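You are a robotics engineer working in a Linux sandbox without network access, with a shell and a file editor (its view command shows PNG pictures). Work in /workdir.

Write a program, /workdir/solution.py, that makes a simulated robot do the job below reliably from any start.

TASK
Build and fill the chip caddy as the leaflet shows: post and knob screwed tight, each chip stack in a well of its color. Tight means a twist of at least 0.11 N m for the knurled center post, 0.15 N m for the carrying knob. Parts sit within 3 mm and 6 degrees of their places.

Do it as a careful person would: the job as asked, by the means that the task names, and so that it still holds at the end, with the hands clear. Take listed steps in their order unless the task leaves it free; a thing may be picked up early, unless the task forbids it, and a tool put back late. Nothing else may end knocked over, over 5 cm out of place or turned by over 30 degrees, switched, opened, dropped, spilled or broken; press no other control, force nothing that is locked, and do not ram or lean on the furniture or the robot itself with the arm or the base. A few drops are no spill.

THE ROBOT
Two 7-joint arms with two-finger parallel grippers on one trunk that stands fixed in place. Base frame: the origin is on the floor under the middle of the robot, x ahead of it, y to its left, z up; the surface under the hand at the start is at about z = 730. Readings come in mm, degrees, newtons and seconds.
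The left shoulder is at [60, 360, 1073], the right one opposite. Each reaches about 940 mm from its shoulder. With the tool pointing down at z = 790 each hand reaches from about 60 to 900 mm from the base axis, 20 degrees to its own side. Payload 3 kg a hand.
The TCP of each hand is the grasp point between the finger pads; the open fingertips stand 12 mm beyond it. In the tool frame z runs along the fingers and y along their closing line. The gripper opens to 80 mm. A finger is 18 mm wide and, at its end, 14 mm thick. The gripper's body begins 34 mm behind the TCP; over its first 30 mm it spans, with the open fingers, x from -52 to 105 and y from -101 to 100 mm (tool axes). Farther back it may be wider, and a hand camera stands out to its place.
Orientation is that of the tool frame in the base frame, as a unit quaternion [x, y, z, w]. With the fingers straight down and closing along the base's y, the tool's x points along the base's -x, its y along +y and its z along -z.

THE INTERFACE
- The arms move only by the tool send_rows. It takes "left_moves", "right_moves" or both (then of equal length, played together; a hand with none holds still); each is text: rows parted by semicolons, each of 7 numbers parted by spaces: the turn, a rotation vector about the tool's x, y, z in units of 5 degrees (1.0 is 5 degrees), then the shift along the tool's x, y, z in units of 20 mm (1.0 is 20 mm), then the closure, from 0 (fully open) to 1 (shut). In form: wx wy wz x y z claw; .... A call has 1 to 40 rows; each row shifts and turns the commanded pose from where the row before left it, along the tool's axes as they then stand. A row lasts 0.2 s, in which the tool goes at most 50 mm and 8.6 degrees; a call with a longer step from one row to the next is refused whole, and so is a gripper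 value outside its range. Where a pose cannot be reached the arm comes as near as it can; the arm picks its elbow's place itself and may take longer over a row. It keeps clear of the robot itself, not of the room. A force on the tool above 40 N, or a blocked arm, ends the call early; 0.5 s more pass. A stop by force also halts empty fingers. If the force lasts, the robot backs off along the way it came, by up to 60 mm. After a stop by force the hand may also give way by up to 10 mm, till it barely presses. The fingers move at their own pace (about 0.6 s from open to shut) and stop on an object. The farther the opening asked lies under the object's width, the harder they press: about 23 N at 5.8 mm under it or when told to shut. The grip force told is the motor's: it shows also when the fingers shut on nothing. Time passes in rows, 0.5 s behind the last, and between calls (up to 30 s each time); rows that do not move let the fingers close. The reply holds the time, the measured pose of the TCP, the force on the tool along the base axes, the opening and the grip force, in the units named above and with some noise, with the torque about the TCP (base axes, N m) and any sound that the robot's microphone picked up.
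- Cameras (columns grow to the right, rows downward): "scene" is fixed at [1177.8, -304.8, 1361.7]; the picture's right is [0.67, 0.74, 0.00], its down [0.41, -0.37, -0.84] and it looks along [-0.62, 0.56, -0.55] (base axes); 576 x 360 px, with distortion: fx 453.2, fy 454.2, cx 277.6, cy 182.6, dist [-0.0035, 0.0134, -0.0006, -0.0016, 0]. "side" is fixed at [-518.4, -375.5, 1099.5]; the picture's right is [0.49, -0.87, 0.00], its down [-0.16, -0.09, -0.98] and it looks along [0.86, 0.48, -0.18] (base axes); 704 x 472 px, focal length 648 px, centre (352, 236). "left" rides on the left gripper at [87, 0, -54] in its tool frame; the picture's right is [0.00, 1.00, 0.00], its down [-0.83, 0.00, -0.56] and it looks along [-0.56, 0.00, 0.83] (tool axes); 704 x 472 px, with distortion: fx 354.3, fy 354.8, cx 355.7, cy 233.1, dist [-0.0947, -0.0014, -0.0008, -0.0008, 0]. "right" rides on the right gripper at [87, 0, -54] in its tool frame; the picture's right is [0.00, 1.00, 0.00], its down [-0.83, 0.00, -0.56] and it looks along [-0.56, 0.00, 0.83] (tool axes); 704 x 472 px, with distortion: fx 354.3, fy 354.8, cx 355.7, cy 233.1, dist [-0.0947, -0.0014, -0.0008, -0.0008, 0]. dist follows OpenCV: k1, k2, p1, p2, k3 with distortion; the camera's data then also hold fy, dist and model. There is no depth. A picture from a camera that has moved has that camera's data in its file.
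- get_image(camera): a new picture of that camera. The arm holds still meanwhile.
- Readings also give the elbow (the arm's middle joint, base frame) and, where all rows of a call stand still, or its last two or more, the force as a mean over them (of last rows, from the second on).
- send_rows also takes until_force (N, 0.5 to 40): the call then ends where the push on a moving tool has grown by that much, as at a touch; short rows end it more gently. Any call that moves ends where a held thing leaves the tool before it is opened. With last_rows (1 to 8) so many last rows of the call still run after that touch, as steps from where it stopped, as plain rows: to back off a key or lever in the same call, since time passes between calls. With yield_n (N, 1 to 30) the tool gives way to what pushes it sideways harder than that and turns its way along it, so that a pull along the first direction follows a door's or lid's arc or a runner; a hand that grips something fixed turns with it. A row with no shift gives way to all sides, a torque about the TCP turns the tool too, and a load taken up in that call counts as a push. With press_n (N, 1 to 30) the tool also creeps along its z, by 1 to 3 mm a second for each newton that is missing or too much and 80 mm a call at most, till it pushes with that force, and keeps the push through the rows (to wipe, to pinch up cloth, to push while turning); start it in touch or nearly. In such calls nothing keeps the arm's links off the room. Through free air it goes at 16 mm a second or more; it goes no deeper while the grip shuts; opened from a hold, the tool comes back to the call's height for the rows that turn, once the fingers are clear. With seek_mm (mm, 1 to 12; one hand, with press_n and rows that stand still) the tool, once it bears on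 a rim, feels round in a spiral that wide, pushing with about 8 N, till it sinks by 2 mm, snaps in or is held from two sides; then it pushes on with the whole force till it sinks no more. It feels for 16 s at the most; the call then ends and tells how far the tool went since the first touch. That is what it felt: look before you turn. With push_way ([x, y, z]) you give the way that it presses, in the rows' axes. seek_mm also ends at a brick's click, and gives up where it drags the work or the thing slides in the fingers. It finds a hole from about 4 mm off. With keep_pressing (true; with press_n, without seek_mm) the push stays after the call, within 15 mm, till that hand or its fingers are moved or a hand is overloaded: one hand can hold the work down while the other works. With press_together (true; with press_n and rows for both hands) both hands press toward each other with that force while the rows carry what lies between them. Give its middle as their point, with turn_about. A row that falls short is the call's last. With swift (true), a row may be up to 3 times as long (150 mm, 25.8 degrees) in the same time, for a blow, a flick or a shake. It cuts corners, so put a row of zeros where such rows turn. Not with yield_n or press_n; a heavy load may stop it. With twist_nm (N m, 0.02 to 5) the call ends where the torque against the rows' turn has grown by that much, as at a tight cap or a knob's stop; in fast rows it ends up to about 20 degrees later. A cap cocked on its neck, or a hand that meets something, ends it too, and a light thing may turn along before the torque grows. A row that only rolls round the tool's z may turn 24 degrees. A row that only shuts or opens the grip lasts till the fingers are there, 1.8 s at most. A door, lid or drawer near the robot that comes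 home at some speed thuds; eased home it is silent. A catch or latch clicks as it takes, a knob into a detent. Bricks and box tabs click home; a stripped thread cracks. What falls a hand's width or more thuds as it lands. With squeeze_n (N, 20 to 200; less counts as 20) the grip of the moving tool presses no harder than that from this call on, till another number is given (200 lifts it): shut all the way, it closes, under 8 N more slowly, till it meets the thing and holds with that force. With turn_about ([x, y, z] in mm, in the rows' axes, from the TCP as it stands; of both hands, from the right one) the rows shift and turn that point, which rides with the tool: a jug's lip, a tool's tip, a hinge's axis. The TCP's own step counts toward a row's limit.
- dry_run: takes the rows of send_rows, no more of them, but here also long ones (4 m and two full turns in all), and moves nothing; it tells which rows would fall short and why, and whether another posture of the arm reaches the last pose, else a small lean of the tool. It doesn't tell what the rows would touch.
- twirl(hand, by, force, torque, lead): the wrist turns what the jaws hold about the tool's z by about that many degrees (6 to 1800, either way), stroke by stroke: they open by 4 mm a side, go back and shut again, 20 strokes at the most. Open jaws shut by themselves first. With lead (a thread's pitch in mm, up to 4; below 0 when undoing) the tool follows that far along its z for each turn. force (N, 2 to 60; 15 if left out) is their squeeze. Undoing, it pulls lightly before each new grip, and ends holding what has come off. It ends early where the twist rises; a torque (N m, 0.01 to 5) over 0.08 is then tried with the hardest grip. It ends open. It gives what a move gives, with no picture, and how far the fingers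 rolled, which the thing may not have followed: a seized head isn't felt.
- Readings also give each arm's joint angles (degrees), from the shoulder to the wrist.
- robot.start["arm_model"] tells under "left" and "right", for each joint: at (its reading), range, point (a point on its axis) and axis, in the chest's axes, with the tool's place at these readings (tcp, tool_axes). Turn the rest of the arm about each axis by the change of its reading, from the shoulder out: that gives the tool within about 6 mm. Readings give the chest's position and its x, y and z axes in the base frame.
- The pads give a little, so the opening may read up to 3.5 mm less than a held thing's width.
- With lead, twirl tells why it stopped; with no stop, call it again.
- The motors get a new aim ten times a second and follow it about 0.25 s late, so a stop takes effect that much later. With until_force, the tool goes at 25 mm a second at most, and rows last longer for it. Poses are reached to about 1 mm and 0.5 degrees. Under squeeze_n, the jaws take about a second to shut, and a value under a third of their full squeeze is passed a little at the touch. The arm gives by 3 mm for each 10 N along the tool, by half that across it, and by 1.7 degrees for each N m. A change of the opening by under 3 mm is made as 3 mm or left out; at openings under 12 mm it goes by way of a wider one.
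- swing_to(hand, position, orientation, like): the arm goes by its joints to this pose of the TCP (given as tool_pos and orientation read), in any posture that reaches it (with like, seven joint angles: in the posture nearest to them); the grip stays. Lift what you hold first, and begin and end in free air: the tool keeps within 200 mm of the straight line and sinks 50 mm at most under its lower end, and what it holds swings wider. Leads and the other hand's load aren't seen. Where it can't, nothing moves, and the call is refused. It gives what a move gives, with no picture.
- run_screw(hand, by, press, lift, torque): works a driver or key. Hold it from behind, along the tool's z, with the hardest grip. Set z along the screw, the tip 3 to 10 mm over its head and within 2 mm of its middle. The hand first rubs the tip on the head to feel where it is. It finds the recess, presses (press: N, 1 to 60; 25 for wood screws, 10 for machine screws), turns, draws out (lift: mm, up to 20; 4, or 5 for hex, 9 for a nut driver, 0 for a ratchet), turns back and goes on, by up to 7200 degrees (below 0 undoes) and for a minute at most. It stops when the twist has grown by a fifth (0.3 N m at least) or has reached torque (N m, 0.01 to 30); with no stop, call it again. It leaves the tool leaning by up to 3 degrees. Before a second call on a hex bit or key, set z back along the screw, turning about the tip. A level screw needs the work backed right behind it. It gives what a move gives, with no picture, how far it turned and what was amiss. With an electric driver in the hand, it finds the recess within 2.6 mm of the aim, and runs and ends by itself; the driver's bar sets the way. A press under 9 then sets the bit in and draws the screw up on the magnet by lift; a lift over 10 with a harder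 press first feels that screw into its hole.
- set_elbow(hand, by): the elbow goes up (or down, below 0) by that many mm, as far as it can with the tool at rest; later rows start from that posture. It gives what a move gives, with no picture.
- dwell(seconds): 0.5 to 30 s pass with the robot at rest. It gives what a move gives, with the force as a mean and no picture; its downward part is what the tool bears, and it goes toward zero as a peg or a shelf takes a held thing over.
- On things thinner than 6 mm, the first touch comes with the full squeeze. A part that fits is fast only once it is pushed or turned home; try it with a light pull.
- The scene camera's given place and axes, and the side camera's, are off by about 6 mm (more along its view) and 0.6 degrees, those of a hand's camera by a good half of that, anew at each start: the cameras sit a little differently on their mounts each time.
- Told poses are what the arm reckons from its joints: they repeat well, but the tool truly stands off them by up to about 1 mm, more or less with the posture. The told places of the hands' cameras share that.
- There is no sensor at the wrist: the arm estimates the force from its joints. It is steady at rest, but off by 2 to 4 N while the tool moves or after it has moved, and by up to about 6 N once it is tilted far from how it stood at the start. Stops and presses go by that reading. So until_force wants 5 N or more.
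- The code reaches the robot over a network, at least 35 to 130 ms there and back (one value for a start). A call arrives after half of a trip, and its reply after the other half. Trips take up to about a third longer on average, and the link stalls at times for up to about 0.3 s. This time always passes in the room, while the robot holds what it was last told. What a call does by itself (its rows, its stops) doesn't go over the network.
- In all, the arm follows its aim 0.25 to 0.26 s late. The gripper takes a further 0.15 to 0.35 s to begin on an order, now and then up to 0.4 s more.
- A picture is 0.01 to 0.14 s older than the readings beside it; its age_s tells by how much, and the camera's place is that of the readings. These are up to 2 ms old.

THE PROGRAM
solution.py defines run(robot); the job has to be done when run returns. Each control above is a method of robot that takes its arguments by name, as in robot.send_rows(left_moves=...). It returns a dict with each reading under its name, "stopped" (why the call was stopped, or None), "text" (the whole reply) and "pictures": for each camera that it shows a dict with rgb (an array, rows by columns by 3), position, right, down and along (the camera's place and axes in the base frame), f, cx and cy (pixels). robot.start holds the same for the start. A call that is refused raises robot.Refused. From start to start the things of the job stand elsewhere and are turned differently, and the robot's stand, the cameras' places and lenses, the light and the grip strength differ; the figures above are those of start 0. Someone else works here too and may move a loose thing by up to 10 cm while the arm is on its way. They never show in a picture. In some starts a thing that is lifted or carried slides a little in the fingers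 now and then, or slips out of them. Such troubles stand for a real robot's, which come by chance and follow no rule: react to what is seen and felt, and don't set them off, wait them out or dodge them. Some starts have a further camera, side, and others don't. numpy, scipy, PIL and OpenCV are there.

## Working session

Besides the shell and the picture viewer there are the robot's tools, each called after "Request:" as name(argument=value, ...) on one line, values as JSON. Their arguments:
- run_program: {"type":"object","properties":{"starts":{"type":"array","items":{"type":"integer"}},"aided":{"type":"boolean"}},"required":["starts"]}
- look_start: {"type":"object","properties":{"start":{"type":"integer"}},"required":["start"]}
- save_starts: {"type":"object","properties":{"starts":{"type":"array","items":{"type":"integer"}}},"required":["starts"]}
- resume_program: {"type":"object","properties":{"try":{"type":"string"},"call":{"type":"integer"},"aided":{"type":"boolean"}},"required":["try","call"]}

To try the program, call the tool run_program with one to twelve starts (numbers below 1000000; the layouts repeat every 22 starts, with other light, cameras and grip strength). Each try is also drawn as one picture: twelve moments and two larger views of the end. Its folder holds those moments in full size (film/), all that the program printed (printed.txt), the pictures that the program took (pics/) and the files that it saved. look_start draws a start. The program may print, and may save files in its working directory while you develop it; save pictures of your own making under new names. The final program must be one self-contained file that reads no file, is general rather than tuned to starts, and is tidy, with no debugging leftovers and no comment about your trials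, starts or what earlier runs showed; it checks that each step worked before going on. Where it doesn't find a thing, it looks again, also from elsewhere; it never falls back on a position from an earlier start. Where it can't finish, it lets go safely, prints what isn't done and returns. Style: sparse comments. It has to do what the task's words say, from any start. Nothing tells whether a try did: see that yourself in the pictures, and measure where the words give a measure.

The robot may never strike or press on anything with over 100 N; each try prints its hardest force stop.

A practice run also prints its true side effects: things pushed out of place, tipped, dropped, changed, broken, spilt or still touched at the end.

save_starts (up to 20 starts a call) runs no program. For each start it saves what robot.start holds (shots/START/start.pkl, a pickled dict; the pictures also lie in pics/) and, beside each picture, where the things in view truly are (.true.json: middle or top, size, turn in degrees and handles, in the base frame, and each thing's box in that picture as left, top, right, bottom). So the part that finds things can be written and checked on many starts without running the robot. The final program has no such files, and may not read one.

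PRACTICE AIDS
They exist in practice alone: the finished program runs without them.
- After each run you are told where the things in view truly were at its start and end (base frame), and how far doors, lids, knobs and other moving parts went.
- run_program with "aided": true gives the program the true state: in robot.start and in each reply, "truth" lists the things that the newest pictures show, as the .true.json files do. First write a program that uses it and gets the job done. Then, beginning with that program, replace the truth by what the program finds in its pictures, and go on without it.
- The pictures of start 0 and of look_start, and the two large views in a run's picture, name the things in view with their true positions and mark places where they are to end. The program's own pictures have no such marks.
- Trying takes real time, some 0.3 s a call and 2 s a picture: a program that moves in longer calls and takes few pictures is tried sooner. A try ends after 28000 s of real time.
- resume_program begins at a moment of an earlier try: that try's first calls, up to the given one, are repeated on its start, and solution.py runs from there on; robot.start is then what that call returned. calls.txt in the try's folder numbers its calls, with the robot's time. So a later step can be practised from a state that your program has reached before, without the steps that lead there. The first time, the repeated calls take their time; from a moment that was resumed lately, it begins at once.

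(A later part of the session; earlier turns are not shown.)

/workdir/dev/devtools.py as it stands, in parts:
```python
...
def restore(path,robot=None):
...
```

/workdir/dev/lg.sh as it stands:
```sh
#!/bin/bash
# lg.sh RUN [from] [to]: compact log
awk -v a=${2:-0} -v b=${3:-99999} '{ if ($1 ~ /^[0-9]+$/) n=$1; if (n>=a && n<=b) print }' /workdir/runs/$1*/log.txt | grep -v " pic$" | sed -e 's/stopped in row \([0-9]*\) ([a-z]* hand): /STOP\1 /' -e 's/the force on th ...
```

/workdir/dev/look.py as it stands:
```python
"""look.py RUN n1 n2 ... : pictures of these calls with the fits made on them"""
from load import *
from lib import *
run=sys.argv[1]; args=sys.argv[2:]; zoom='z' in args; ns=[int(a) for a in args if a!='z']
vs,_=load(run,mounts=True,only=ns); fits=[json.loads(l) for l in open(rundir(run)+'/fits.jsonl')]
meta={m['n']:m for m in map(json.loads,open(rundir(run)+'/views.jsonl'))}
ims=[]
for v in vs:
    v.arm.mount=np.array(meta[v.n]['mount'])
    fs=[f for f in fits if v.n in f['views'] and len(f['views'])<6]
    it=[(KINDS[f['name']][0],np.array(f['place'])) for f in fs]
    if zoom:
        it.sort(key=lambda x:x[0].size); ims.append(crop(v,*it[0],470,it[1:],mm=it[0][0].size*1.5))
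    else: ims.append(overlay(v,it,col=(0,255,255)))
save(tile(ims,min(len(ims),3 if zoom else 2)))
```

View /workdir/v/a.png

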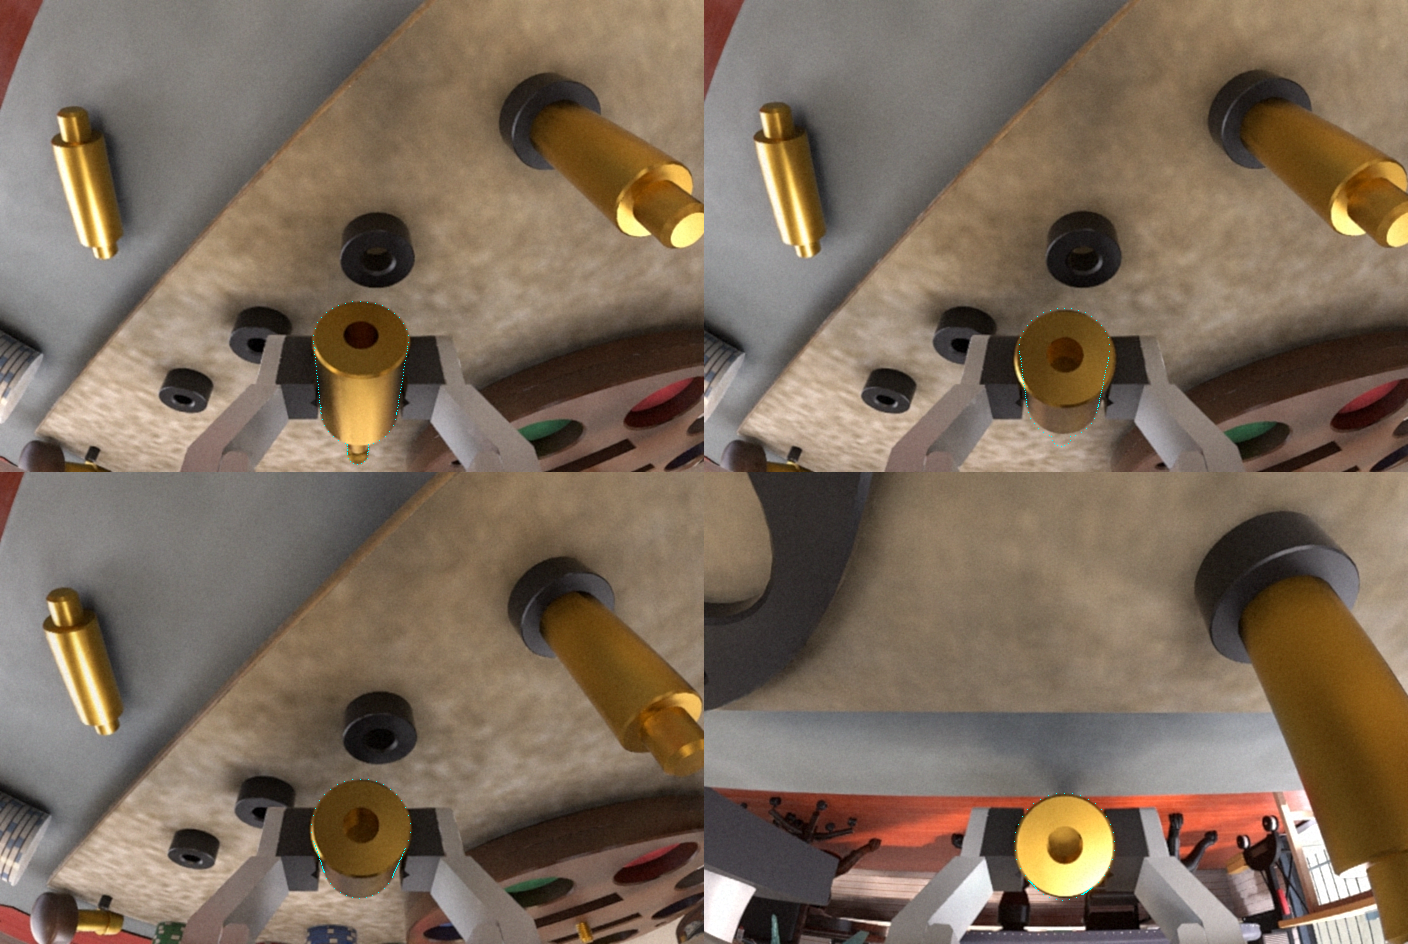

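View /workdir/v/m.png

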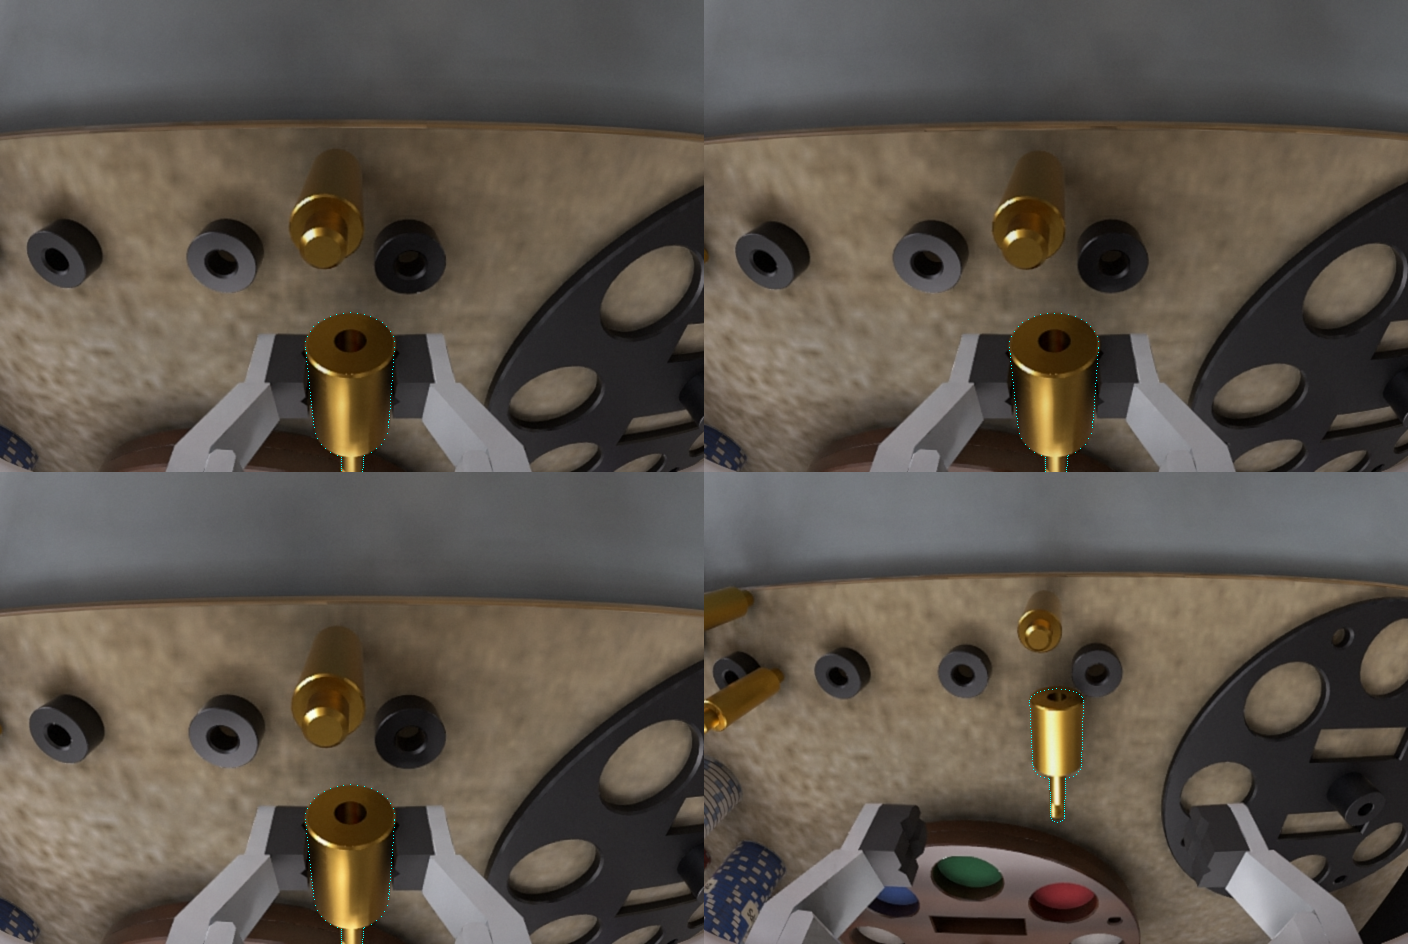

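```bash
cd /workdir; W=165 dev/lg.sh 029_start45 484 580 | grep -v "^ [0-9]* . swing" | awk 'NR<22 || /LOWER|load|caddy|seated|TAKE/ || NR%6==0'; echo; W=165 dev/lg.sh 029_start47 355 372 | grep -v "^ [0-9]* . swing";  echo; W=165 dev/lg.sh 029_start47 708 725; W=165 dev/lg.sh 029_start47 765 780 | tail -12
```

```text
 caddy plate True q0.61 col0.57 c=[612.9 220.8 808.3] tilt0.1 moved=[-0.3 -0.2 -0.1] 0.1deg err=
 seated plate True q0.61 col0.57 c=[612.9 220.7 808.3] tilt0.1 moved=[0.1 0.1 0.7] 0.2deg err=
CHECKPOINT 484 clock 1516
TAKE deck [312.2 269.2 784.1] tilt0 right cost4.5 lean-0 h75 tilts 15/15 -> seat [613.5 191. 794.9]
 488 r n9 t836 p=[312.2 267.7 888. ] F=[0.0, 0.2, 1.2] w=79.8/0.1 (2s)
 there deck True q0.80 col0.77 c=[312.2 268.7 784.1] tilt0.0 moved=[ 0. -0.5 -0. ] 0.5deg err=
 490 r n1 t838 p=[312.2 267.6 888.4] F=[1.8, 0.7, 1.5] w=67.6/0.0 (1s)
 491 r n20 U t842 p=[312. 267.4 816.8] F=[2.2, 1.2, 2.4] w=67.6/0.0 (4s)
 492 r n1 t844 p=[311.9 267.4 816.9] F=[2.4, 1.5, 2.0] w=57.7/26.0 (4s)
 493 r n4 t846 p=[311.9 267. 852. ] F=[0.2, 1.6, -2.5] w=57.7/25.9 (3s)
 load deck True q0.88 col0.61 c=[311.2 270.3 815.6] tilt1.6 moved=[-0.9 2.1 -3.6] 1.6deg err=
 495 r n4 t847 p=[312. 268.1 951.2] F=[1.2, 1.0, -2.7] w=57.7/26.0 (2s)
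 497 r n6 t851 p=[612.8 190.6 899. ] F=[-0.7, -1.3, 0.3] w=57.7/26.2 (2s)
 load deck True q0.91 col0.68 c=[611.8 193.9 862.6] tilt1.6 moved=[-0.2 0.3 -0.3] 3.3deg err=
 caddy plate True q0.63 col0.47 c=[611.9 220.7 808.4] tilt0.1 moved=[-1. -0. 0.1] 0.0deg err=
 499 r n1 t852 p=[613.8 188.5 886.1] F=[-0.2, 2.7, 1.3] w=57.7/25.8 (1s)
 500 r n37 U t854 p=[613.8 187.9 879.7] F=[-0.3, 1.4, 2.4] w=57.7/26.3 STOP7 touch (5s)
 501 r n33 U t856 p=[613.8 187.9 879.7] F=[0.5, 1.9, 2.5] w=57.7/25.7 STOP4 touch (5s)
 502 r n1 t857 p=[614.1 188.1 881.3] F=[0.2, 1.3, -1.1] w=57.7/26.4 (2s)
 503 r n34 U t858 p=[614. 188.1 879.6] F=[-0.4, -0.1, 1.7] w=57.7/26.1 STOP5 touch (5s)
 504 r n33 U t860 p=[614. 188.3 879.6] F=[0.0, -0.2, 1.9] w=57.7/25.2 STOP4 touch (4s)
 507 r n33 U t864 p=[614.1 189.4 879.8] F=[0.8, -0.3, 1.2] w=57.7/26.1 STOP4 touch (4s)
 513 r n33 U t871 p=[612.8 188.1 879.6] F=[1.7, 2.2, -0.5] w=57.7/26.1 STOP4 touch (7s)
 519 r n33 U t879 p=[613.8 187.6 879.9] F=[0.6, 1.3, 1.8] w=57.7/25.9 STOP4 touch (5s)
 525 r n33 U t887 p=[613.9 189.5 879.5] F=[2.1, -0.4, 0.6] w=57.7/26.0 STOP4 touch (5s)
 531 r n33 U t894 p=[612.1 189.8 879.7] F=[0.1, -0.7, 0.3] w=57.7/26.8 STOP5 touch (5s)
 537 r n33 U t902 p=[612.8 187.4 879.8] F=[0.6, 2.2, 1.3] w=57.7/25.9 STOP4 touch (5s)
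 543 r n34 U t909 p=[614.8 187.4 879.6] F=[1.2, 0.4, 0.2] w=57.7/26.0 STOP6 touch (5s)
 LOWER False off=[ 1.4 -1.3 69.8]
 load deck True q0.90 col0.68 c=[612.5 191. 865. ] tilt0.5 moved=[ 0.2 -0. -0.3] 0.3deg err=
 caddy plate True q0.60 col0.58 c=[612.2 221.3 808.3] tilt0.1 moved=[ 0.3 0.6 -0.1] 0.0deg err=
 554 r n34 U t922 p=[614.9 189.7 879.7] F=[-0.2, 2.2, 1.7] w=57.7/25.6 STOP5 touch (5s)
 560 r n34 U t930 p=[613.1 190.5 879.5] F=[0.8, -0.5, 1.2] w=57.7/26.2 STOP5 touch (4s)
 566 r n34 U t938 p=[613.4 188.6 879.6] F=[0.0, 0.8, 0.5] w=57.7/25.8 STOP5 touch (4s)
 572 r n34 U t946 p=[615.3 189.8 879.7] F=[1.7, 0.5, 1.8] w=57.7/25.7 STOP5 touch (4s)
 LOWER True off=[ 0.1 3. -1.8]
 577 r n5 t959 p=[614. 191.9 899. ] F=[0.2, -0.4, -0.5] w=63.8/0.0 (1s)
 caddy plate True q0.60 col0.59 c=[612.4 221.2 808.3] tilt0.1 moved=[ 0.2 -0.1 0. ] 0.4deg err=
 seated deck True q0.91 col0.81 c=[612.9 192.3 794.1] tilt0.3 moved=[-0.3 0.8 -0.9] 0.3deg err=
TAKE deck [332.4 221.1 784.1] tilt0 right cost5.3 lean-0 h80 tilts 30/30 -> seat [611.4 250.8 795. ]
 580 r n4 t962 p=[ 614.5 191.9 1000.1] F=[-0.1, 0.0, 0.8] w=79.8/0.1 (1s)

 caddy base True q0.79 col0.63 c=[593.3 196.4 756.9] tilt0.0 moved=[-0. -0. -0.5] 0.0deg err=
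 seated pillar True q0.68 col0.90 c=[681.1 233.5 779.3] tilt1.0 moved=[ 0.3 0.1 -0.4] 1.0deg err=
CHECKPOINT 355 clock 1071
TAKE pillar [627.4 -76.2 737.9] tilt90 right cost9.6 lean75 h34 tilts 15/75 -> seat [630.3 108.9 779.7]
 356 l n2 t601 p=[680.2 234.6 911. ] F=[2.2, -0.1, 1.0] w=79.6/0.0 (7s)
 359 r n3 t609 p=[619.7 -81.7 816. ] F=[-0.1, -1.6, -0.6] w=80.0/0.0 (1s)
 there pillar False q0.42 col0.38 c=[627.4 -76.2 737.9] tilt90.0 moved=[0. 0. 0.] 0.0deg err=
 361 r n2 t610 p=[620. -81.7 856.4] F=[1.7, -1.5, -0.1] w=80.0/0.0 (1s)
 there pillar False q0.08 col0.00 c=[627.4 -76.2 737.9] tilt90.0 moved=[0. 0. 0.] 0.0deg err=
TROUBLE the pillar is no longer where it was ['advance', 'take', 'reach_for']
 368 r n5 t620 p=[626.9 -75.9 930.9] F=[0.2, -1.3, -1.0] w=80.0/0.0 (3s)

 caddy plate True q0.52 col0.84 c=[592.6 196.7 809.2] tilt0.2 moved=[0.7 0.1 0. ] 0.1deg err=
 seated green stack True q0.62 col0.65 c=[592.1 276. 796. ] tilt3.8 moved=[1. 1.1 2.6] 3.8deg err=
CHECKPOINT 708 clock 2103
TAKE knob [864.5 -10.8 752.6] tilt69 right cost8.4 lean-12 h54 tilts 57/12 -> seat [591.9 196.9 853.1]
 709 l swing n0 t1250 p=[ 329.8 360. 1289.6] F=[0.8, -1.3, 0.9] w=80.0/0.0 (3s)
 710 r swing n0 t1254 p=[855. -31.9 856.2] F=[1.3, -0.9, 0.2] w=80.0/0.1 (4s)
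 711 r n2 t1255 p=[854.8 -31.6 832.6] F=[1.2, -1.0, -0.2] w=80.0/0.0 (1s)
 there knob True q0.84 col0.63 c=[865.1 -10.5 752.2] tilt70.1 moved=[ 0.6 0.3 -0.4] 1.0deg err=
 713 r n1 t1256 p=[856.7 -31.7 830.8] F=[1.8, -1.9, 0.3] w=48.0/0.0 (1s)
 714 r n20 U t1261 p=[854.7 -32.3 760.2] F=[2.2, -1.7, 0.3] w=48.0/0.1 (4s)
 715 r n1 t1263 p=[855.1 -32.7 759.8] F=[2.1, -1.8, -0.3] w=36.8/22.5 (2s)
 716 r n4 t1264 p=[855.2 -32.8 793.9] F=[1.1, -2.2, -1.6] w=36.8/21.5 (2s)
 load knob True q0.89 col0.60 c=[865.6 -11.4 787.7] tilt69.3 moved=[ 0.4 -0.7 1.5] 0.7deg err=
 718 r n4 t1266 p=[854.5 -33. 912.7] F=[0.3, -0.2, -0.5] w=15.2/0.0 the knob slipped out of the hand ['heard: thud'] (3s)
TROUBLE the knob slipped out of the hand ['advance', 'put', 'travel', 'go', 'move', 'send', 'call']
 719 r n1 t1267 p=[854.6 -33. 912.6] F=[0.3, -0.4, -0.6] w=20.8/0.0 (2s)
 720 r n2 t1268 p=[854.7 -33.1 931.4] F=[1.8, -2.3, -0.8] w=20.8/0.1 (1s)
 721 r n1 t1269 p=[854.6 -33.1 931.4] F=[1.7, -2.2, -0.7] w=80.0/0.1 (1s)
 722 r swing n0 t1273 p=[ 379.9 -449.5 1099.9] F=[0.8, 0.2, 0.6] w=80.0/0.0 (3s)
 723 l swing n0 t1275 p=[ 396.9 306.3 1033.8] F=[1.2, 0.4, 1.7] w=80.0/0.1 (1s)
 725 l swing n0 t1277 p=[ 396.6 176.9 1034.3] F=[0.8, 0.5, 0.2] w=80.0/0.0 (1s)
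 766 r swing n0 t1328 p=[ 831.9 -138.3 977.7] F=[0.4, -0.5, 0.0] w=80.0/0.1 (4s)
 768 r swing n0 t1330 p=[832.2 -29.8 978. ] F=[1.6, -1.0, 0.2] w=80.0/0.1 (2s)
 there knob False q0.09 col0.24 c=[864.3 -12. 906.3] tilt69.4 moved=[0. 0. 0.] 0.0deg err=
 seated knob False q0.17 col0.04 c=[591.1 196.5 855.1] tilt3.7 moved=[-0.6 -0.3 2.8] 3.7deg err=
CHECKPOINT 769 clock 2227
TROUBLE there is no way to bring the knob to its place ['advance', 'next_move']
```

```bash
cd /workdir; W=165 dev/lg.sh 029_start48 291 354 | grep -v "^ [0-9]* . swing"; W=165 dev/lg.sh 029_start47 162 172;  W=165 dev/lg.sh 029_start46 455 465;  W=165 dev/lg.sh 029_start48 358 368
```

```text
 caddy base True q0.80 col0.42 c=[582.7 196.5 755.8] tilt0.0 moved=[ 0.1 -0. -0.1] 0.0deg err=
 seated pillar True q0.91 col0.92 c=[622.1 109.8 779.2] tilt0.6 moved=[ 0.5 -0. 0.6] 0.6deg err=
CHECKPOINT 291 clock 904
TAKE pillar [687.4 -63.4 736.8] tilt90 right cost17.9 lean-45 h37 tilts 45/45 -> spot [548. -24. 764.5]
 293 r n2 t500 p=[697.4 -72.3 816.2] F=[-3.7, 1.6, 0.0] w=80.0/0.0 (2s)
 there pillar True q0.71 col0.93 c=[686.7 -65.8 737.9] tilt93.6 moved=[-0.7 -2.4 1.1] 9.9deg err=
CHECKPOINT 294 clock 925
TAKE pillar [686.7 -65.8 737.9] tilt94 left cost15.3 lean-100 h37 tilts 6/10 -> spot [536. 36. 745.7]
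 295 r n2 t513 p=[697. -72. 854.8] F=[-4.0, 3.2, -1.4] w=80.0/0.0 (9s)
 298 l n3 t522 p=[697.2 -71.6 815. ] F=[-1.3, -1.3, 0.5] w=80.0/0.1 (1s)
 there pillar True q0.88 col0.93 c=[687.4 -66.3 737.7] tilt93.2 moved=[ 0.7 -0.4 -0.1] 0.5deg err=
 300 l n1 t523 p=[696.4 -71.8 813.8] F=[-1.7, -0.3, 0.6] w=18.5/0.0 (1s)
 301 l n20 U t528 p=[697. -72.8 743.7] F=[0.0, -0.6, 1.0] w=18.5/0.1 (4s)
 302 l n1 t529 p=[697. -72.9 743.9] F=[-0.3, -0.8, 1.6] w=12.8/24.7 (2s)
 303 l n4 t530 p=[697. -73. 779.4] F=[-0.9, -1.1, -0.4] w=12.8/24.7 (2s)
 load pillar True q0.95 col0.43 c=[686.3 -65.6 772.9] tilt91.5 moved=[-1.1 0.7 -0.4] 1.7deg err=
 305 l n3 t532 p=[697. -73.4 854.1] F=[-0.8, -0.4, -1.1] w=12.8/25.0 (2s)
 307 l n5 t536 p=[536.5 25.1 773. ] F=[0.2, 0.3, 0.6] w=12.8/24.8 (2s)
 load pillar True q0.86 col0.90 c=[536.6 37.5 765.7] tilt88.8 moved=[-0.5 -0.2 -0.2] 0.3deg err=
 309 l n1 t537 p=[535.9 24. 757.6] F=[-0.5, -1.1, -0.1] w=12.8/24.9 (1s)
 310 l n6 U t538 p=[535.9 23.9 752.9] F=[-0.2, 0.4, 1.0] w=12.8/24.7 STOP6 touch (4s)
 LOWER True off=[ 0.3 0.3 -0. ]
 311 l n1 t540 p=[535.5 23.1 752.7] F=[0.3, -0.7, -0.1] w=18.8/0.2 (3s)
 312 l n5 t541 p=[535.2 23.5 822.6] F=[-0.4, 0.1, -0.5] w=18.8/0.2 (3s)
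 313 l n1 t543 p=[535.3 23.4 823. ] F=[-0.5, 0.2, -0.4] w=80.0/0.1 (1s)
 there pillar True q0.84 col0.84 c=[538.2 33.5 745.8] tilt90.0 moved=[ 1.8 -2.8 0.1] 1.3deg err=
CHECKPOINT 314 clock 990
TAKE pillar [538.2 33.5 745.8] tilt90 right cost8.1 lean64 h34 tilts 26/64 -> spot [548. -24. 764.5]
 315 l n2 t554 p=[535.5 23.5 854.3] F=[-0.2, -0.3, 0.0] w=80.0/0.0 (10s)
 318 r n2 t561 p=[537.5 23.7 824.8] F=[-1.2, 1.9, -1.1] w=80.0/0.1 (1s)
 there pillar True q0.78 col0.93 c=[537.4 33.7 745.8] tilt90.0 moved=[-0.8 0.2 -0. ] 0.2deg err=
 320 r n1 t562 p=[537.7 23.4 824.3] F=[-0.4, 0.3, -1.2] w=23.8/0.0 (1s)
 321 r n20 U t567 p=[537.5 24. 753.5] F=[-1.2, 2.0, 1.9] w=23.8/0.1 (5s)
 322 r n1 t568 p=[537.5 23.9 753.5] F=[-2.0, 1.2, 2.6] w=12.8/25.2 (5s)
 323 r n4 t569 p=[537.3 23.5 787.8] F=[-1.6, 0.9, -1.3] w=12.8/24.5 (3s)
 load pillar True q0.92 col0.78 c=[537.1 33.4 779.7] tilt90.9 moved=[-0.1 0. -0.3] 0.9deg err=
 325 r n3 t571 p=[537.7 22.4 854.4] F=[-1.2, -0.1, -2.0] w=12.8/25.1 (2s)
 327 r n4 t578 p=[545. -32. 794.8] F=[-0.3, 0.3, -1.5] w=12.8/24.7 (2s)
 load pillar True q0.71 col0.84 c=[547.6 -23.4 784.8] tilt0.6 moved=[ 0.2 0.8 -0.7] 0.6deg err=
 329 r n1 t579 p=[545.8 -31.6 778.7] F=[-0.5, -0.3, -0.5] w=12.8/24.8 (1s)
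 330 r n6 U t580 p=[546.4 -32.1 774.3] F=[-1.6, -0.5, 0.8] w=12.8/24.5 STOP6 touch (4s)
 LOWER True off=[ 0.9 0.2 -0. ]
 331 r n1 t582 p=[546.4 -32.1 774.3] F=[-1.6, -0.1, 0.6] w=18.8/0.0 (3s)
 332 r n5 t583 p=[545.3 -32.9 844.1] F=[-1.9, 0.2, -1.3] w=18.8/0.1 (2s)
 333 r n1 t585 p=[545.4 -32.8 844.3] F=[-1.7, 0.3, -1.5] w=79.5/0.0 (2s)
 there pillar True q0.90 col0.93 c=[550.5 -22.8 764.8] tilt5.2 moved=[1.7 1. 0.3] 5.5deg err=
CHECKPOINT 334 clock 1064
TAKE pillar [550.5 -22.8 764.8] tilt5 left cost2.3 lean0 h34 tilts 5/0 -> seat [669.4 235.4 778.6]
 335 r n1 t586 p=[545.3 -32.9 854.8] F=[-1.6, -1.3, -1.1] w=79.5/0.1 (1s)
 338 l n1 t593 p=[549. -23.1 847.1] F=[-1.2, -0.2, 1.0] w=80.0/0.1 (1s)
 there pillar True q0.85 col0.93 c=[548.5 -24.5 764.5] tilt0.0 moved=[-2. -1.6 -0.2] 5.2deg err=
 340 l n1 t595 p=[548.3 -24.9 846.6] F=[-0.9, -0.6, 0.7] w=23.2/0.1 (1s)
 341 l n20 U t599 p=[548.5 -24.6 775.8] F=[-1.0, -0.8, 1.3] w=23.2/0.0 (5s)
 342 l n1 t600 p=[548.5 -24.5 775.9] F=[-0.7, -0.8, 1.2] w=13.5/24.9 (2s)
 343 l n4 t602 p=[548.2 -25. 810.7] F=[-0.8, -1.0, -1.7] w=13.5/24.6 (3s)
 load pillar True q0.88 col0.88 c=[548.5 -24.3 798.6] tilt1.9 moved=[ 0.3 0.7 -0.7] 2.0deg err=
 345 l n3 t603 p=[548.3 -23.9 879.7] F=[-0.5, -0.2, -1.7] w=13.5/25.0 (2s)
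 347 l n4 t607 p=[668.5 235.9 817.5] F=[-0.9, -1.2, -0.1] w=13.5/24.9 (3s)
 load pillar True q0.85 col0.68 c=[668.8 236.3 805.2] tilt2.5 moved=[ 0.2 -0.1 -0.2] 0.5deg err=
 caddy base True q0.84 col0.51 c=[582.9 196.4 755.3] tilt0.0 moved=[ 0.1 -0.2 -0.6] 0.0deg err=
 349 l n1 t608 p=[670. 234.8 801.3] F=[-0.9, -0.3, -0.6] w=13.5/24.8 (2s)
 350 l n10 U t611 p=[670.5 234.4 790.2] F=[-1.3, -1.0, 1.3] w=13.5/25.0 STOP10 touch (7s)
 LOWER True off=[ 0.6 -0.1 -0.1]
 351 l n1 t612 p=[670.5 234.5 790.2] F=[-1.1, -1.7, 2.3] w=19.5/0.0 (2s)
 352 l n5 t613 p=[669.9 234. 859.7] F=[-1.3, 0.5, -1.7] w=19.5/0.1 (2s)
 353 l n1 t615 p=[669.9 234.1 859.9] F=[-1.3, 0.6, -1.6] w=80.0/0.1 (2s)
 caddy base True q0.82 col0.58 c=[583.1 196. 755. ] tilt0.0 moved=[ 0.2 -0.4 -0.3] 0.0deg err=
 seated pillar True q0.81 col0.56 c=[669.8 234.9 777.3] tilt1.0 moved=[-0. -0. -0.5] 1.0deg err=
CHECKPOINT 354 clock 1114
TAKE plate [366.4 66.4 751. ] tilt0 left cost1.8 lean0 h16 tilts 0/0 -> seat [583.1 196. 807.3]
CHECKPOINT 162 clock 499
TAKE post [486.4 -84.7 742.9] tilt90 left cost6.9 lean64 h47 tilts 26/64 -> seat [590.8 199.3 794.7]
 163 r swing n0 t277 p=[ 379.7 -450. 1100.2] F=[0.7, -0.3, 1.0] w=80.0/0.2 (18s)
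 164 l swing n0 t282 p=[485.7 -98.8 856.5] F=[1.1, 0.6, 1.8] w=80.0/0.1 (6s)
 165 l n2 t283 p=[487. -98.9 817.2] F=[0.0, -0.1, 2.6] w=80.0/0.0 (1s)
 there post True q0.81 col0.73 c=[486.2 -83.9 742.9] tilt90.0 moved=[-0.2 0.8 -0. ] 0.2deg err=
 167 l n1 t285 p=[486.1 -98.1 817.3] F=[0.4, 0.2, 3.2] w=17.6/0.1 (1s)
 168 l n20 U t289 p=[486.1 -99.3 746.7] F=[0.7, 1.0, 2.2] w=17.6/0.0 (4s)
 169 l n1 t290 p=[486.3 -99.3 746.8] F=[1.4, 1.1, 2.2] w=7.6/22.2 (2s)
 170 l n4 t292 p=[486.1 -98.9 782.8] F=[0.2, 0.2, 0.7] w=0.0/15.4 the post slipped out of the hand (2s)
TROUBLE the post slipped out of the hand ['advance', 'take', 'go', 'move', 'send', 'call']
 171 l n1 t293 p=[486.1 -98.7 782.7] F=[1.1, 0.0, 0.7] w=6.0/0.1 (1s)
 172 l n6 t294 p=[485.8 -98.6 872.3] F=[0.9, 0.3, 0.8] w=6.0/0.1 (3s)
 455 l n1 t789 p=[750.5 98.6 883.1] F=[2.2, 0.0, -0.9] w=49.0/0.0 (1s)
 456 l n20 U t794 p=[751.2 98.8 812.8] F=[1.6, -0.1, 1.3] w=49.0/0.0 (4s)
 457 l n1 t796 p=[750.7 98.3 812.6] F=[0.8, -0.6, 1.2] w=38.4/21.8 (4s)
 458 l n4 t797 p=[750.9 98.9 847.1] F=[-0.3, -1.1, -2.4] w=38.4/22.2 (3s)
 load blue stack True q0.72 col0.55 c=[751.3 98.6 815.2] tilt0.8 moved=[ 0.6 -0.4 -0.7] 0.8deg err=
 460 l n3 t798 p=[750.9 99.3 910.9] F=[1.8, -1.4, -1.4] w=0.0/15.8 the blue stack slipped out of the hand (2s)
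TROUBLE the blue stack slipped out of the hand ['advance', 'put', 'travel', 'go', 'move', 'send', 'call']
 461 l n1 t800 p=[751. 99.1 911.1] F=[1.5, -1.6, -1.0] w=6.1/0.1 (1s)
 462 l n2 t801 p=[750.8 99. 930.8] F=[1.6, -1.5, 0.4] w=6.1/0.0 (1s)
 463 l n1 t803 p=[750.8 98.9 930.7] F=[1.4, -1.4, 0.9] w=80.0/0.0 (1s)
 464 l swing n0 t806 p=[ 396.1 177.1 1033.4] F=[0.9, -1.6, 0.7] w=80.0/0.1 (3s)
 358 l n12 t625 p=[365.9 66.5 827.8] F=[-0.5, -1.1, 0.7] w=80.0/0.0 (4s)
 there plate True q0.74 col0.69 c=[366.8 66.4 751. ] tilt0.0 moved=[0.3 0. 0. ] 0.0deg err=
 360 l n1 t627 p=[367.9 66.3 829.4] F=[-0.7, 0.2, -0.2] w=32.0/0.1 (1s)
 361 l n20 U t631 p=[366.2 66.4 757.7] F=[0.7, -0.7, 0.9] w=32.0/0.0 (5s)
 362 l n1 t632 p=[366.2 66.5 757.8] F=[0.1, -0.4, 2.4] w=23.0/25.2 (3s)
 363 l n4 t634 p=[366. 66.9 792.8] F=[-0.1, -0.9, -2.7] w=23.0/25.0 (4s)
 load plate True q0.77 col0.75 c=[366.2 67. 785.8] tilt0.1 moved=[-0.4 0.2 -0.2] 0.3deg err=
 365 l n9 t636 p=[366.5 67.2 929.7] F=[-0.9, -0.1, -0.5] w=0.0/19.9 the plate slipped out of the hand (3s)
TROUBLE the plate slipped out of the hand ['advance', 'put', 'travel', 'go', 'move', 'send', 'call']
 366 l n1 t637 p=[366.6 67.1 929.6] F=[0.0, 0.2, 0.4] w=6.0/0.0 (1s)
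 367 l n1 t638 p=[366.6 67.1 929.6] F=[0.0, 0.3, 0.5] w=6.0/0.1 (1s)
 368 l n1 t639 p=[366.6 67.2 929.9] F=[0.1, -0.3, 0.7] w=79.8/0.1 (1s)
```

```bash
cd /workdir/dev; W=165 ./lg.sh 029_start47 356 368; grep " pic" ../runs/029_start47/log.txt | awk '$1>355 && $1<372'; python3 look.py 029_start47 360 363 365 367; cp ../v/m.png ../v/a.png;  python3 t_held.py 029_start45:494,498,548; python3 - <<'E'
import devtools as D, numpy as np
job=D.restore('../runs/029_start47/ck769.pkl')
for p in job.parts: print(p.name,p.centre,round(p.tilt),p.seat is not None,round(p.quality,2))
E
```

```text
 356 l n2 t601 p=[680.2 234.6 911. ] F=[2.2, -0.1, 1.0] w=79.6/0.0 (7s)
 357 l swing n0 t605 p=[ 329.9 359.2 1289.8] F=[1.0, -1.1, 1.6] w=79.6/0.1 (5s)
 358 r swing n0 t608 p=[619.4 -81. 855.9] F=[0.9, -1.9, 0.0] w=80.0/0.0 (4s)
 359 r n3 t609 p=[619.7 -81.7 816. ] F=[-0.1, -1.6, -0.6] w=80.0/0.0 (1s)
 there pillar False q0.42 col0.38 c=[627.4 -76.2 737.9] tilt90.0 moved=[0. 0. 0.] 0.0deg err=
 361 r n2 t610 p=[620. -81.7 856.4] F=[1.7, -1.5, -0.1] w=80.0/0.0 (1s)
 362 r swing n0 t612 p=[627.4 -76.2 862.8] F=[-0.5, -0.6, -0.2] w=80.0/0.1 (2s)
 364 r swing n0 t616 p=[627.3 -76.3 862.7] F=[-0.1, -0.4, 0.9] w=80.0/0.0 (5s)
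 366 r swing n0 t618 p=[627. -76.2 863. ] F=[0.1, -0.9, -0.6] w=80.0/0.1 (3s)
 there pillar False q0.08 col0.00 c=[627.4 -76.2 737.9] tilt90.0 moved=[0. 0. 0.] 0.0deg err=
TROUBLE the pillar is no longer where it was ['advance', 'take', 'reach_for']
 368 r n5 t620 p=[626.9 -75.9 930.9] F=[0.2, -1.3, -1.0] w=80.0/0.0 (3s)
 360 r pic
 363 r pic
 365 r pic
 367 r pic
 371 l pic
base [591.7 196.8 756. ] 0 True 0.79
plate [592.5 196.6 808.5] 0 True 0.6
red stack [538.  141.7 793.4] 0 True 0.76
red stack [647.5 253.  793. ] 1 True 0.73
green stack [591.2 274.5 793.4] 1 True 0.64
green stack [593.3 118.2 793.5] 0 True 0.74
blue stack [647.5 142.5 793.4] 0 True 0.74
blue stack [536.7 251.2 793.5] 1 True 0.71
white stack [514.4 195.3 793.5] 0 True 0.77
white stack [670.6 197.3 792.9] 1 True 0.69
deck [591.7 225.6 795.8] 0 True 0.79
deck [593.3 168.4 795.9] 0 True 0.74
pillar [504.5 159.3 779.4] 0 True 0.94
pillar [554.6 284.6 777.6] 1 True 0.83
pillar [679.  234.7 777.6] 0 True 0.79
post [591.8 197.4 795.5] 0 True 0.79
pillar [629.3 109.9 777.5] 0 True 0.9
knob [979.4   8.7 748.1] 83 False 0.78
```

View /workdir/v/a.png

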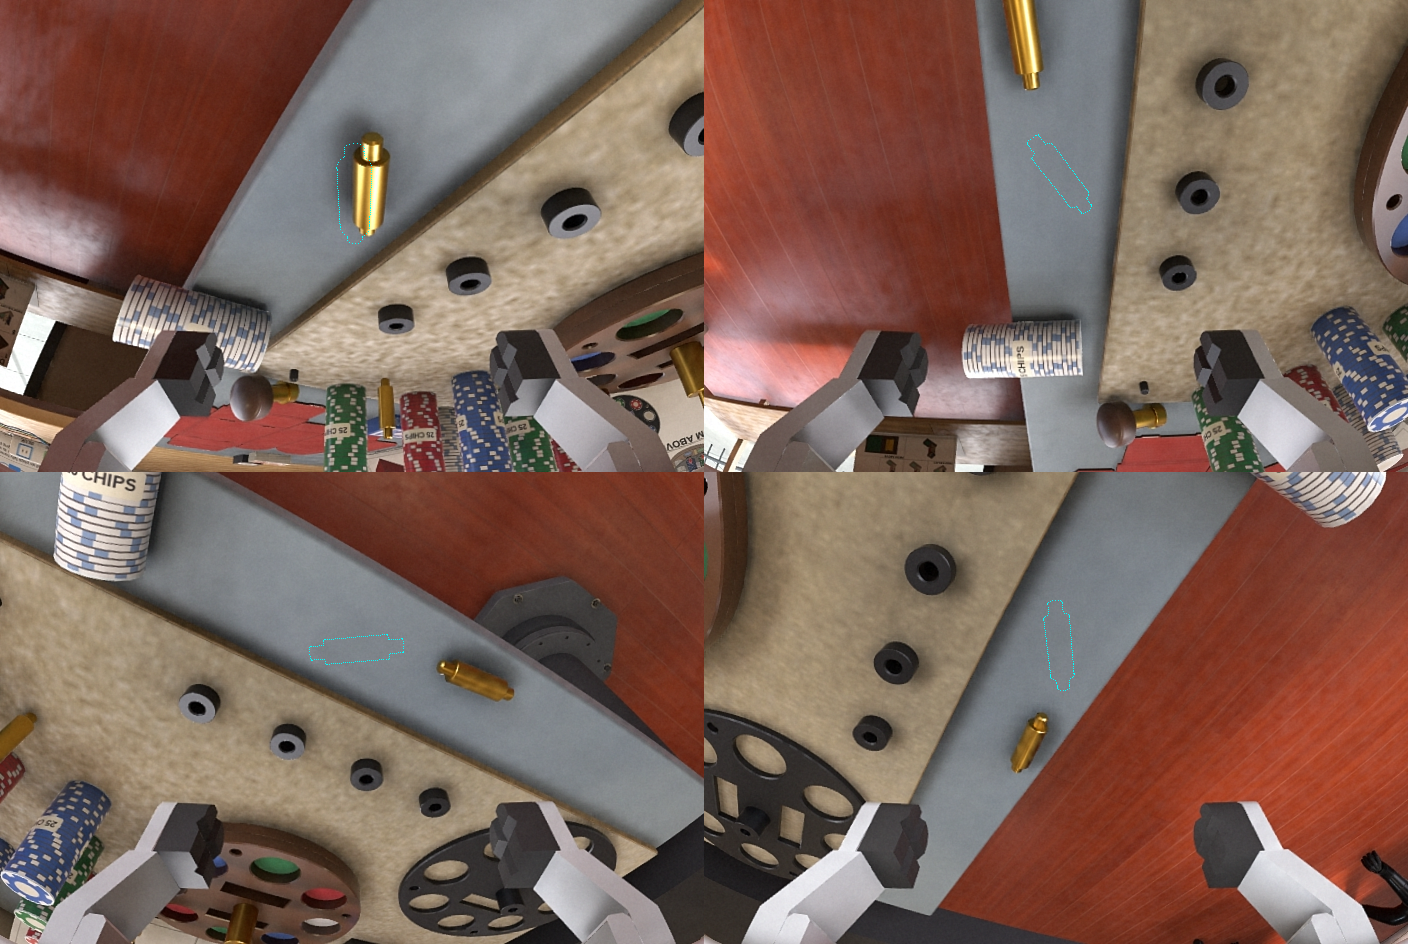

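View /workdir/runs/029_start47/film.png

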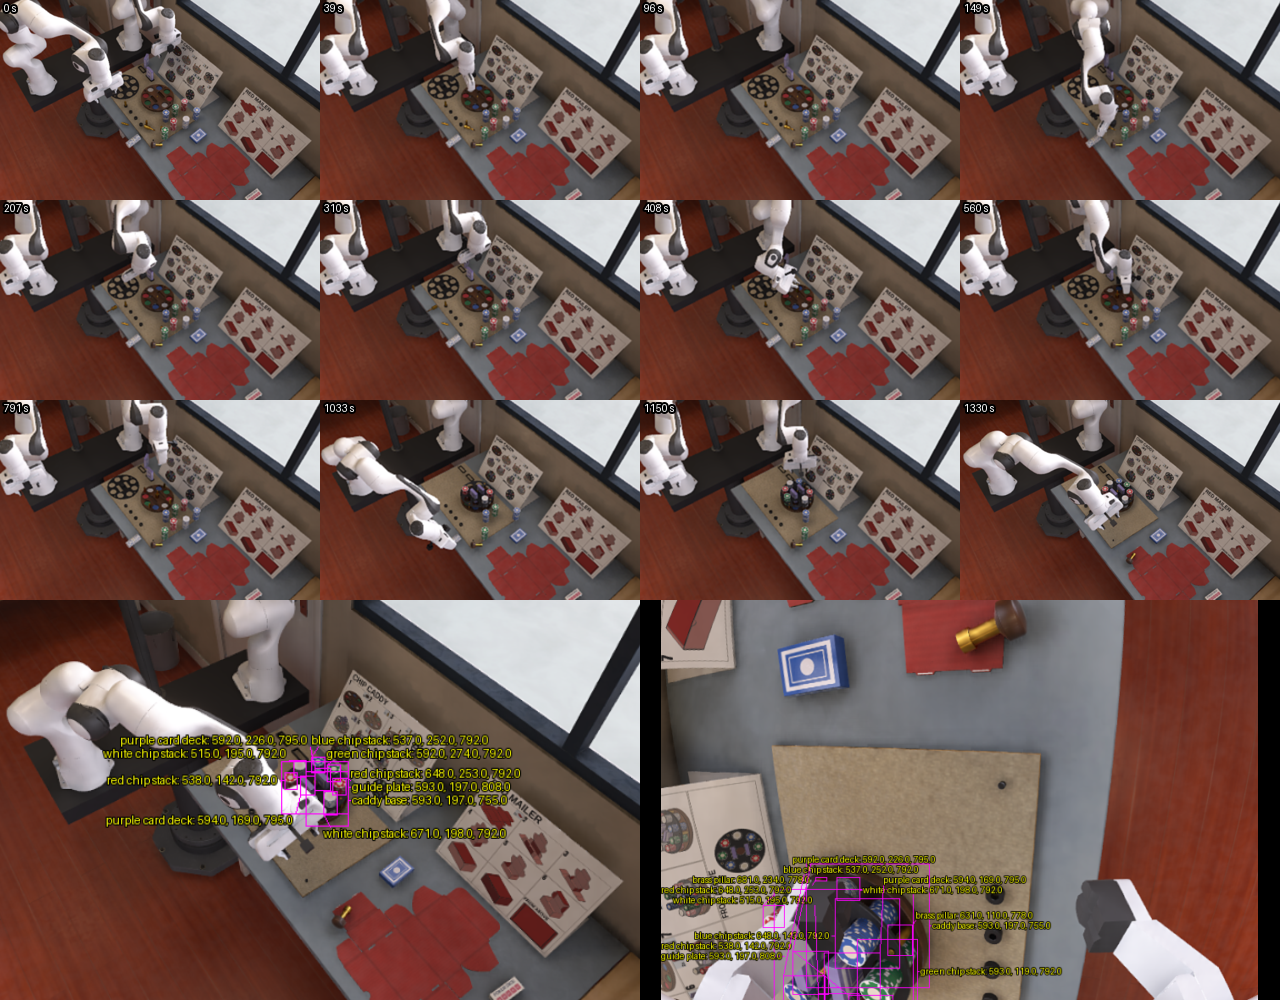

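```bash
cd /workdir
cat > solution.py <<'E'
import cv2, numpy as np
def run(robot):
    ims=[]
    for k in range(20):
        r=robot.get_image(camera='left'); a=r['pictures']['left']['rgb']
        s=robot.get_image(camera='scene')['pictures']['scene']['rgb']
        im=np.ascontiguousarray(cv2.resize(s[250:360,200:330],None,fx=2,fy=2)); cv2.putText(im,'%.0f'%r['time'],(3,15),0,.5,(255,255,0),1); ims.append(im)
        robot.dwell(seconds=4)
    cv2.imwrite('watch.png',np.vstack([np.hstack(ims[i:i+5]) for i in range(0,20,5)])[:,:,::-1])
E
```

```text
(no output)
```

Request:
resume_program(try="029_start48", call=70)

```text
start 48: the program crashed; ended at 122 s after 2 calls; force stops 0; side effects: none; picture: runs/030_start48/film.png
truly, at the start (base frame, mm): caddy base middle [583.0, 196.0, 755.0], turned 0.0 degrees; brass pillar middle [545.0, -42.0, 764.0], turned -65.0 degrees; brass pillar middle [691.0, -59.0, 739.0], turned 80.0 degrees; brass pillar middle [863.0, -1.0, 755.0], turned -57.0 degrees; brass pillar middle [581.0, 24.0, 764.0], turned -101.0 degrees; guide plate middle [366.0, 66.0, 751.0], turned 0.0 degrees; white chip stack middle [819.0, 214.0, 780.0], turned 0.0 degrees; red chip stack middle [745.0, 285.0, 780.0], turned 47.0 degrees; green chip stack middle [796.0, 56.0, 780.0], turned -41.0 degrees; blue chip stack middle [746.0, 141.0, 780.0], turned 141.0 degrees; white chip stack middle [746.0, -6.0, 780.0], turned -176.0 degrees; red chip stack middle [917.0, 132.0, 750.0], turned 85.0 degrees; green chip stack middle [746.0, 213.0, 780.0], turned -78.0 degrees; blue chip stack middle [828.0, 304.0, 780.0], turned 128.0 degrees; purple card deck middle [307.0, 258.0, 783.0], turned 0.0 degrees; purple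 card deck middle [405.0, 259.0, 783.0], turned 0.0 degrees
truly, at the end (base frame, mm): caddy base middle [583.0, 196.0, 755.0], turned 0.0 degrees; brass pillar middle [545.0, -42.0, 764.0], turned -65.0 degrees; brass pillar middle [691.0, -59.0, 739.0], turned 81.0 degrees; brass pillar middle [863.0, -1.0, 755.0], turned -57.0 degrees; brass pillar middle [581.0, 24.0, 764.0], turned -101.0 degrees; guide plate middle [366.0, 66.0, 751.0], turned 0.0 degrees; white chip stack middle [819.0, 214.0, 780.0], turned 0.0 degrees; red chip stack middle [745.0, 285.0, 780.0], turned 47.0 degrees; green chip stack middle [796.0, 56.0, 780.0], turned -41.0 degrees; blue chip stack middle [746.0, 141.0, 780.0], turned 141.0 degrees; white chip stack middle [746.0, -6.0, 780.0], turned -176.0 degrees; red chip stack middle [917.0, 132.0, 750.0], turned 85.0 degrees; green chip stack middle [746.0, 213.0, 780.0], turned -78.0 degrees; blue chip stack middle [828.0, 304.0, 780.0], turned 128.0 degrees; purple card deck middle [307.0, 258.0, 783.0], turned 0.0 degrees; purple card deck middle [405.0, 259.0, 783.0], turned 0.0 degrees
Traceback (most recent call last):
  File "solution.py", line 7, in run
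    im=np.ascontiguousarray(cv2.resize(s[250:360,200:330],None,fx=2,fy=2)); cv2.putText(im,'%.0f'%r['time'],(3,15),0,.5,(255,255,0),1); ims.append(im)
                                                                                                  ~^^^^^^^^
KeyError: 'time'
```

```bash
cd /workdir; cat > solution.py <<'E'
import cv2, numpy as np
def run(robot):
    ims=[]
    for k in range(20):
        t=robot.dwell(seconds=4)['time']
        s=robot.get_image(camera='scene')['pictures']['scene']['rgb']
        im=np.ascontiguousarray(cv2.resize(s[250:360,200:330],None,fx=2,fy=2)); cv2.putText(im,'%.0f'%t,(3,15),0,.5,(255,255,0),1); ims.append(im)
    cv2.imwrite('watch.png',np.vstack([np.hstack(ims[i:i+5]) for i in range(0,20,5)])[:,:,::-1])
E
```

```text
(no output)
```

Request:
resume_program(try="029_start48", call=70)

```text
start 48: the program ran to its end; ended at 213 s after 40 calls; force stops 0; side effects: none; picture: runs/031_start48/film.png
truly, at the start (base frame, mm): caddy base middle [583.0, 196.0, 755.0], turned 0.0 degrees; brass pillar middle [545.0, -42.0, 764.0], turned -65.0 degrees; brass pillar middle [691.0, -59.0, 739.0], turned 80.0 degrees; brass pillar middle [863.0, -1.0, 755.0], turned -57.0 degrees; brass pillar middle [581.0, 24.0, 764.0], turned -101.0 degrees; guide plate middle [366.0, 66.0, 751.0], turned 0.0 degrees; white chip stack middle [819.0, 214.0, 780.0], turned 0.0 degrees; red chip stack middle [745.0, 285.0, 780.0], turned 47.0 degrees; green chip stack middle [796.0, 56.0, 780.0], turned -41.0 degrees; blue chip stack middle [746.0, 141.0, 780.0], turned 141.0 degrees; white chip stack middle [746.0, -6.0, 780.0], turned -176.0 degrees; red chip stack middle [917.0, 132.0, 750.0], turned 85.0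 degrees; green chip stack middle [746.0, 213.0, 780.0], turned -78.0 degrees; blue chip stack middle [828.0, 304.0, 780.0], turned 128.0 degrees; purple card deck middle [307.0, 258.0, 783.0], turned 0.0 degrees; purple card deck middle [405.0, 259.0, 783.0], turned 0.0 degrees
truly, at the end (base frame, mm): caddy base middle [583.0, 196.0, 755.0], turned 0.0 degrees; brass pillar middle [545.0, -42.0, 764.0], turned -65.0 degrees; brass pillar middle [691.0, -59.0, 739.0], turned 81.0 degrees; brass pillar middle [863.0, -1.0, 755.0], turned -57.0 degrees; brass pillar middle [581.0, 24.0, 764.0], turned -101.0 degrees; guide plate middle [366.0, 66.0, 751.0], turned 0.0 degrees; white chip stack middle [819.0, 214.0, 780.0], turned 0.0 degrees; red chip stack middle [745.0, 285.0, 780.0], turned 47.0 degrees; green chip stack middle [796.0, 56.0, 780.0], turned -41.0 degrees; blue chip stack middle [746.0, 141.0, 780.0], turned 141.0 degrees; white chip stack middle [746.0, -6.0, 780.0], turned -176.0 degrees; red chip stack middle [917.0, 132.0, 750.0], turned 85.0 degrees; green chip stack middle [746.0, 213.0, 780.0], turned -78.0 degrees; blue chip stack middle [828.0, 304.0, 780.0], turned 128.0 degrees; purple card deck middle [307.0, 258.0, 783.0], turned 0.0 degrees; purple card deck middle [405.0, 259.0, 783.0], turned 0.0 degrees
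```

```bash
ls /workdir/runs | tail -2
```

```text
030_start48
031_start48
```

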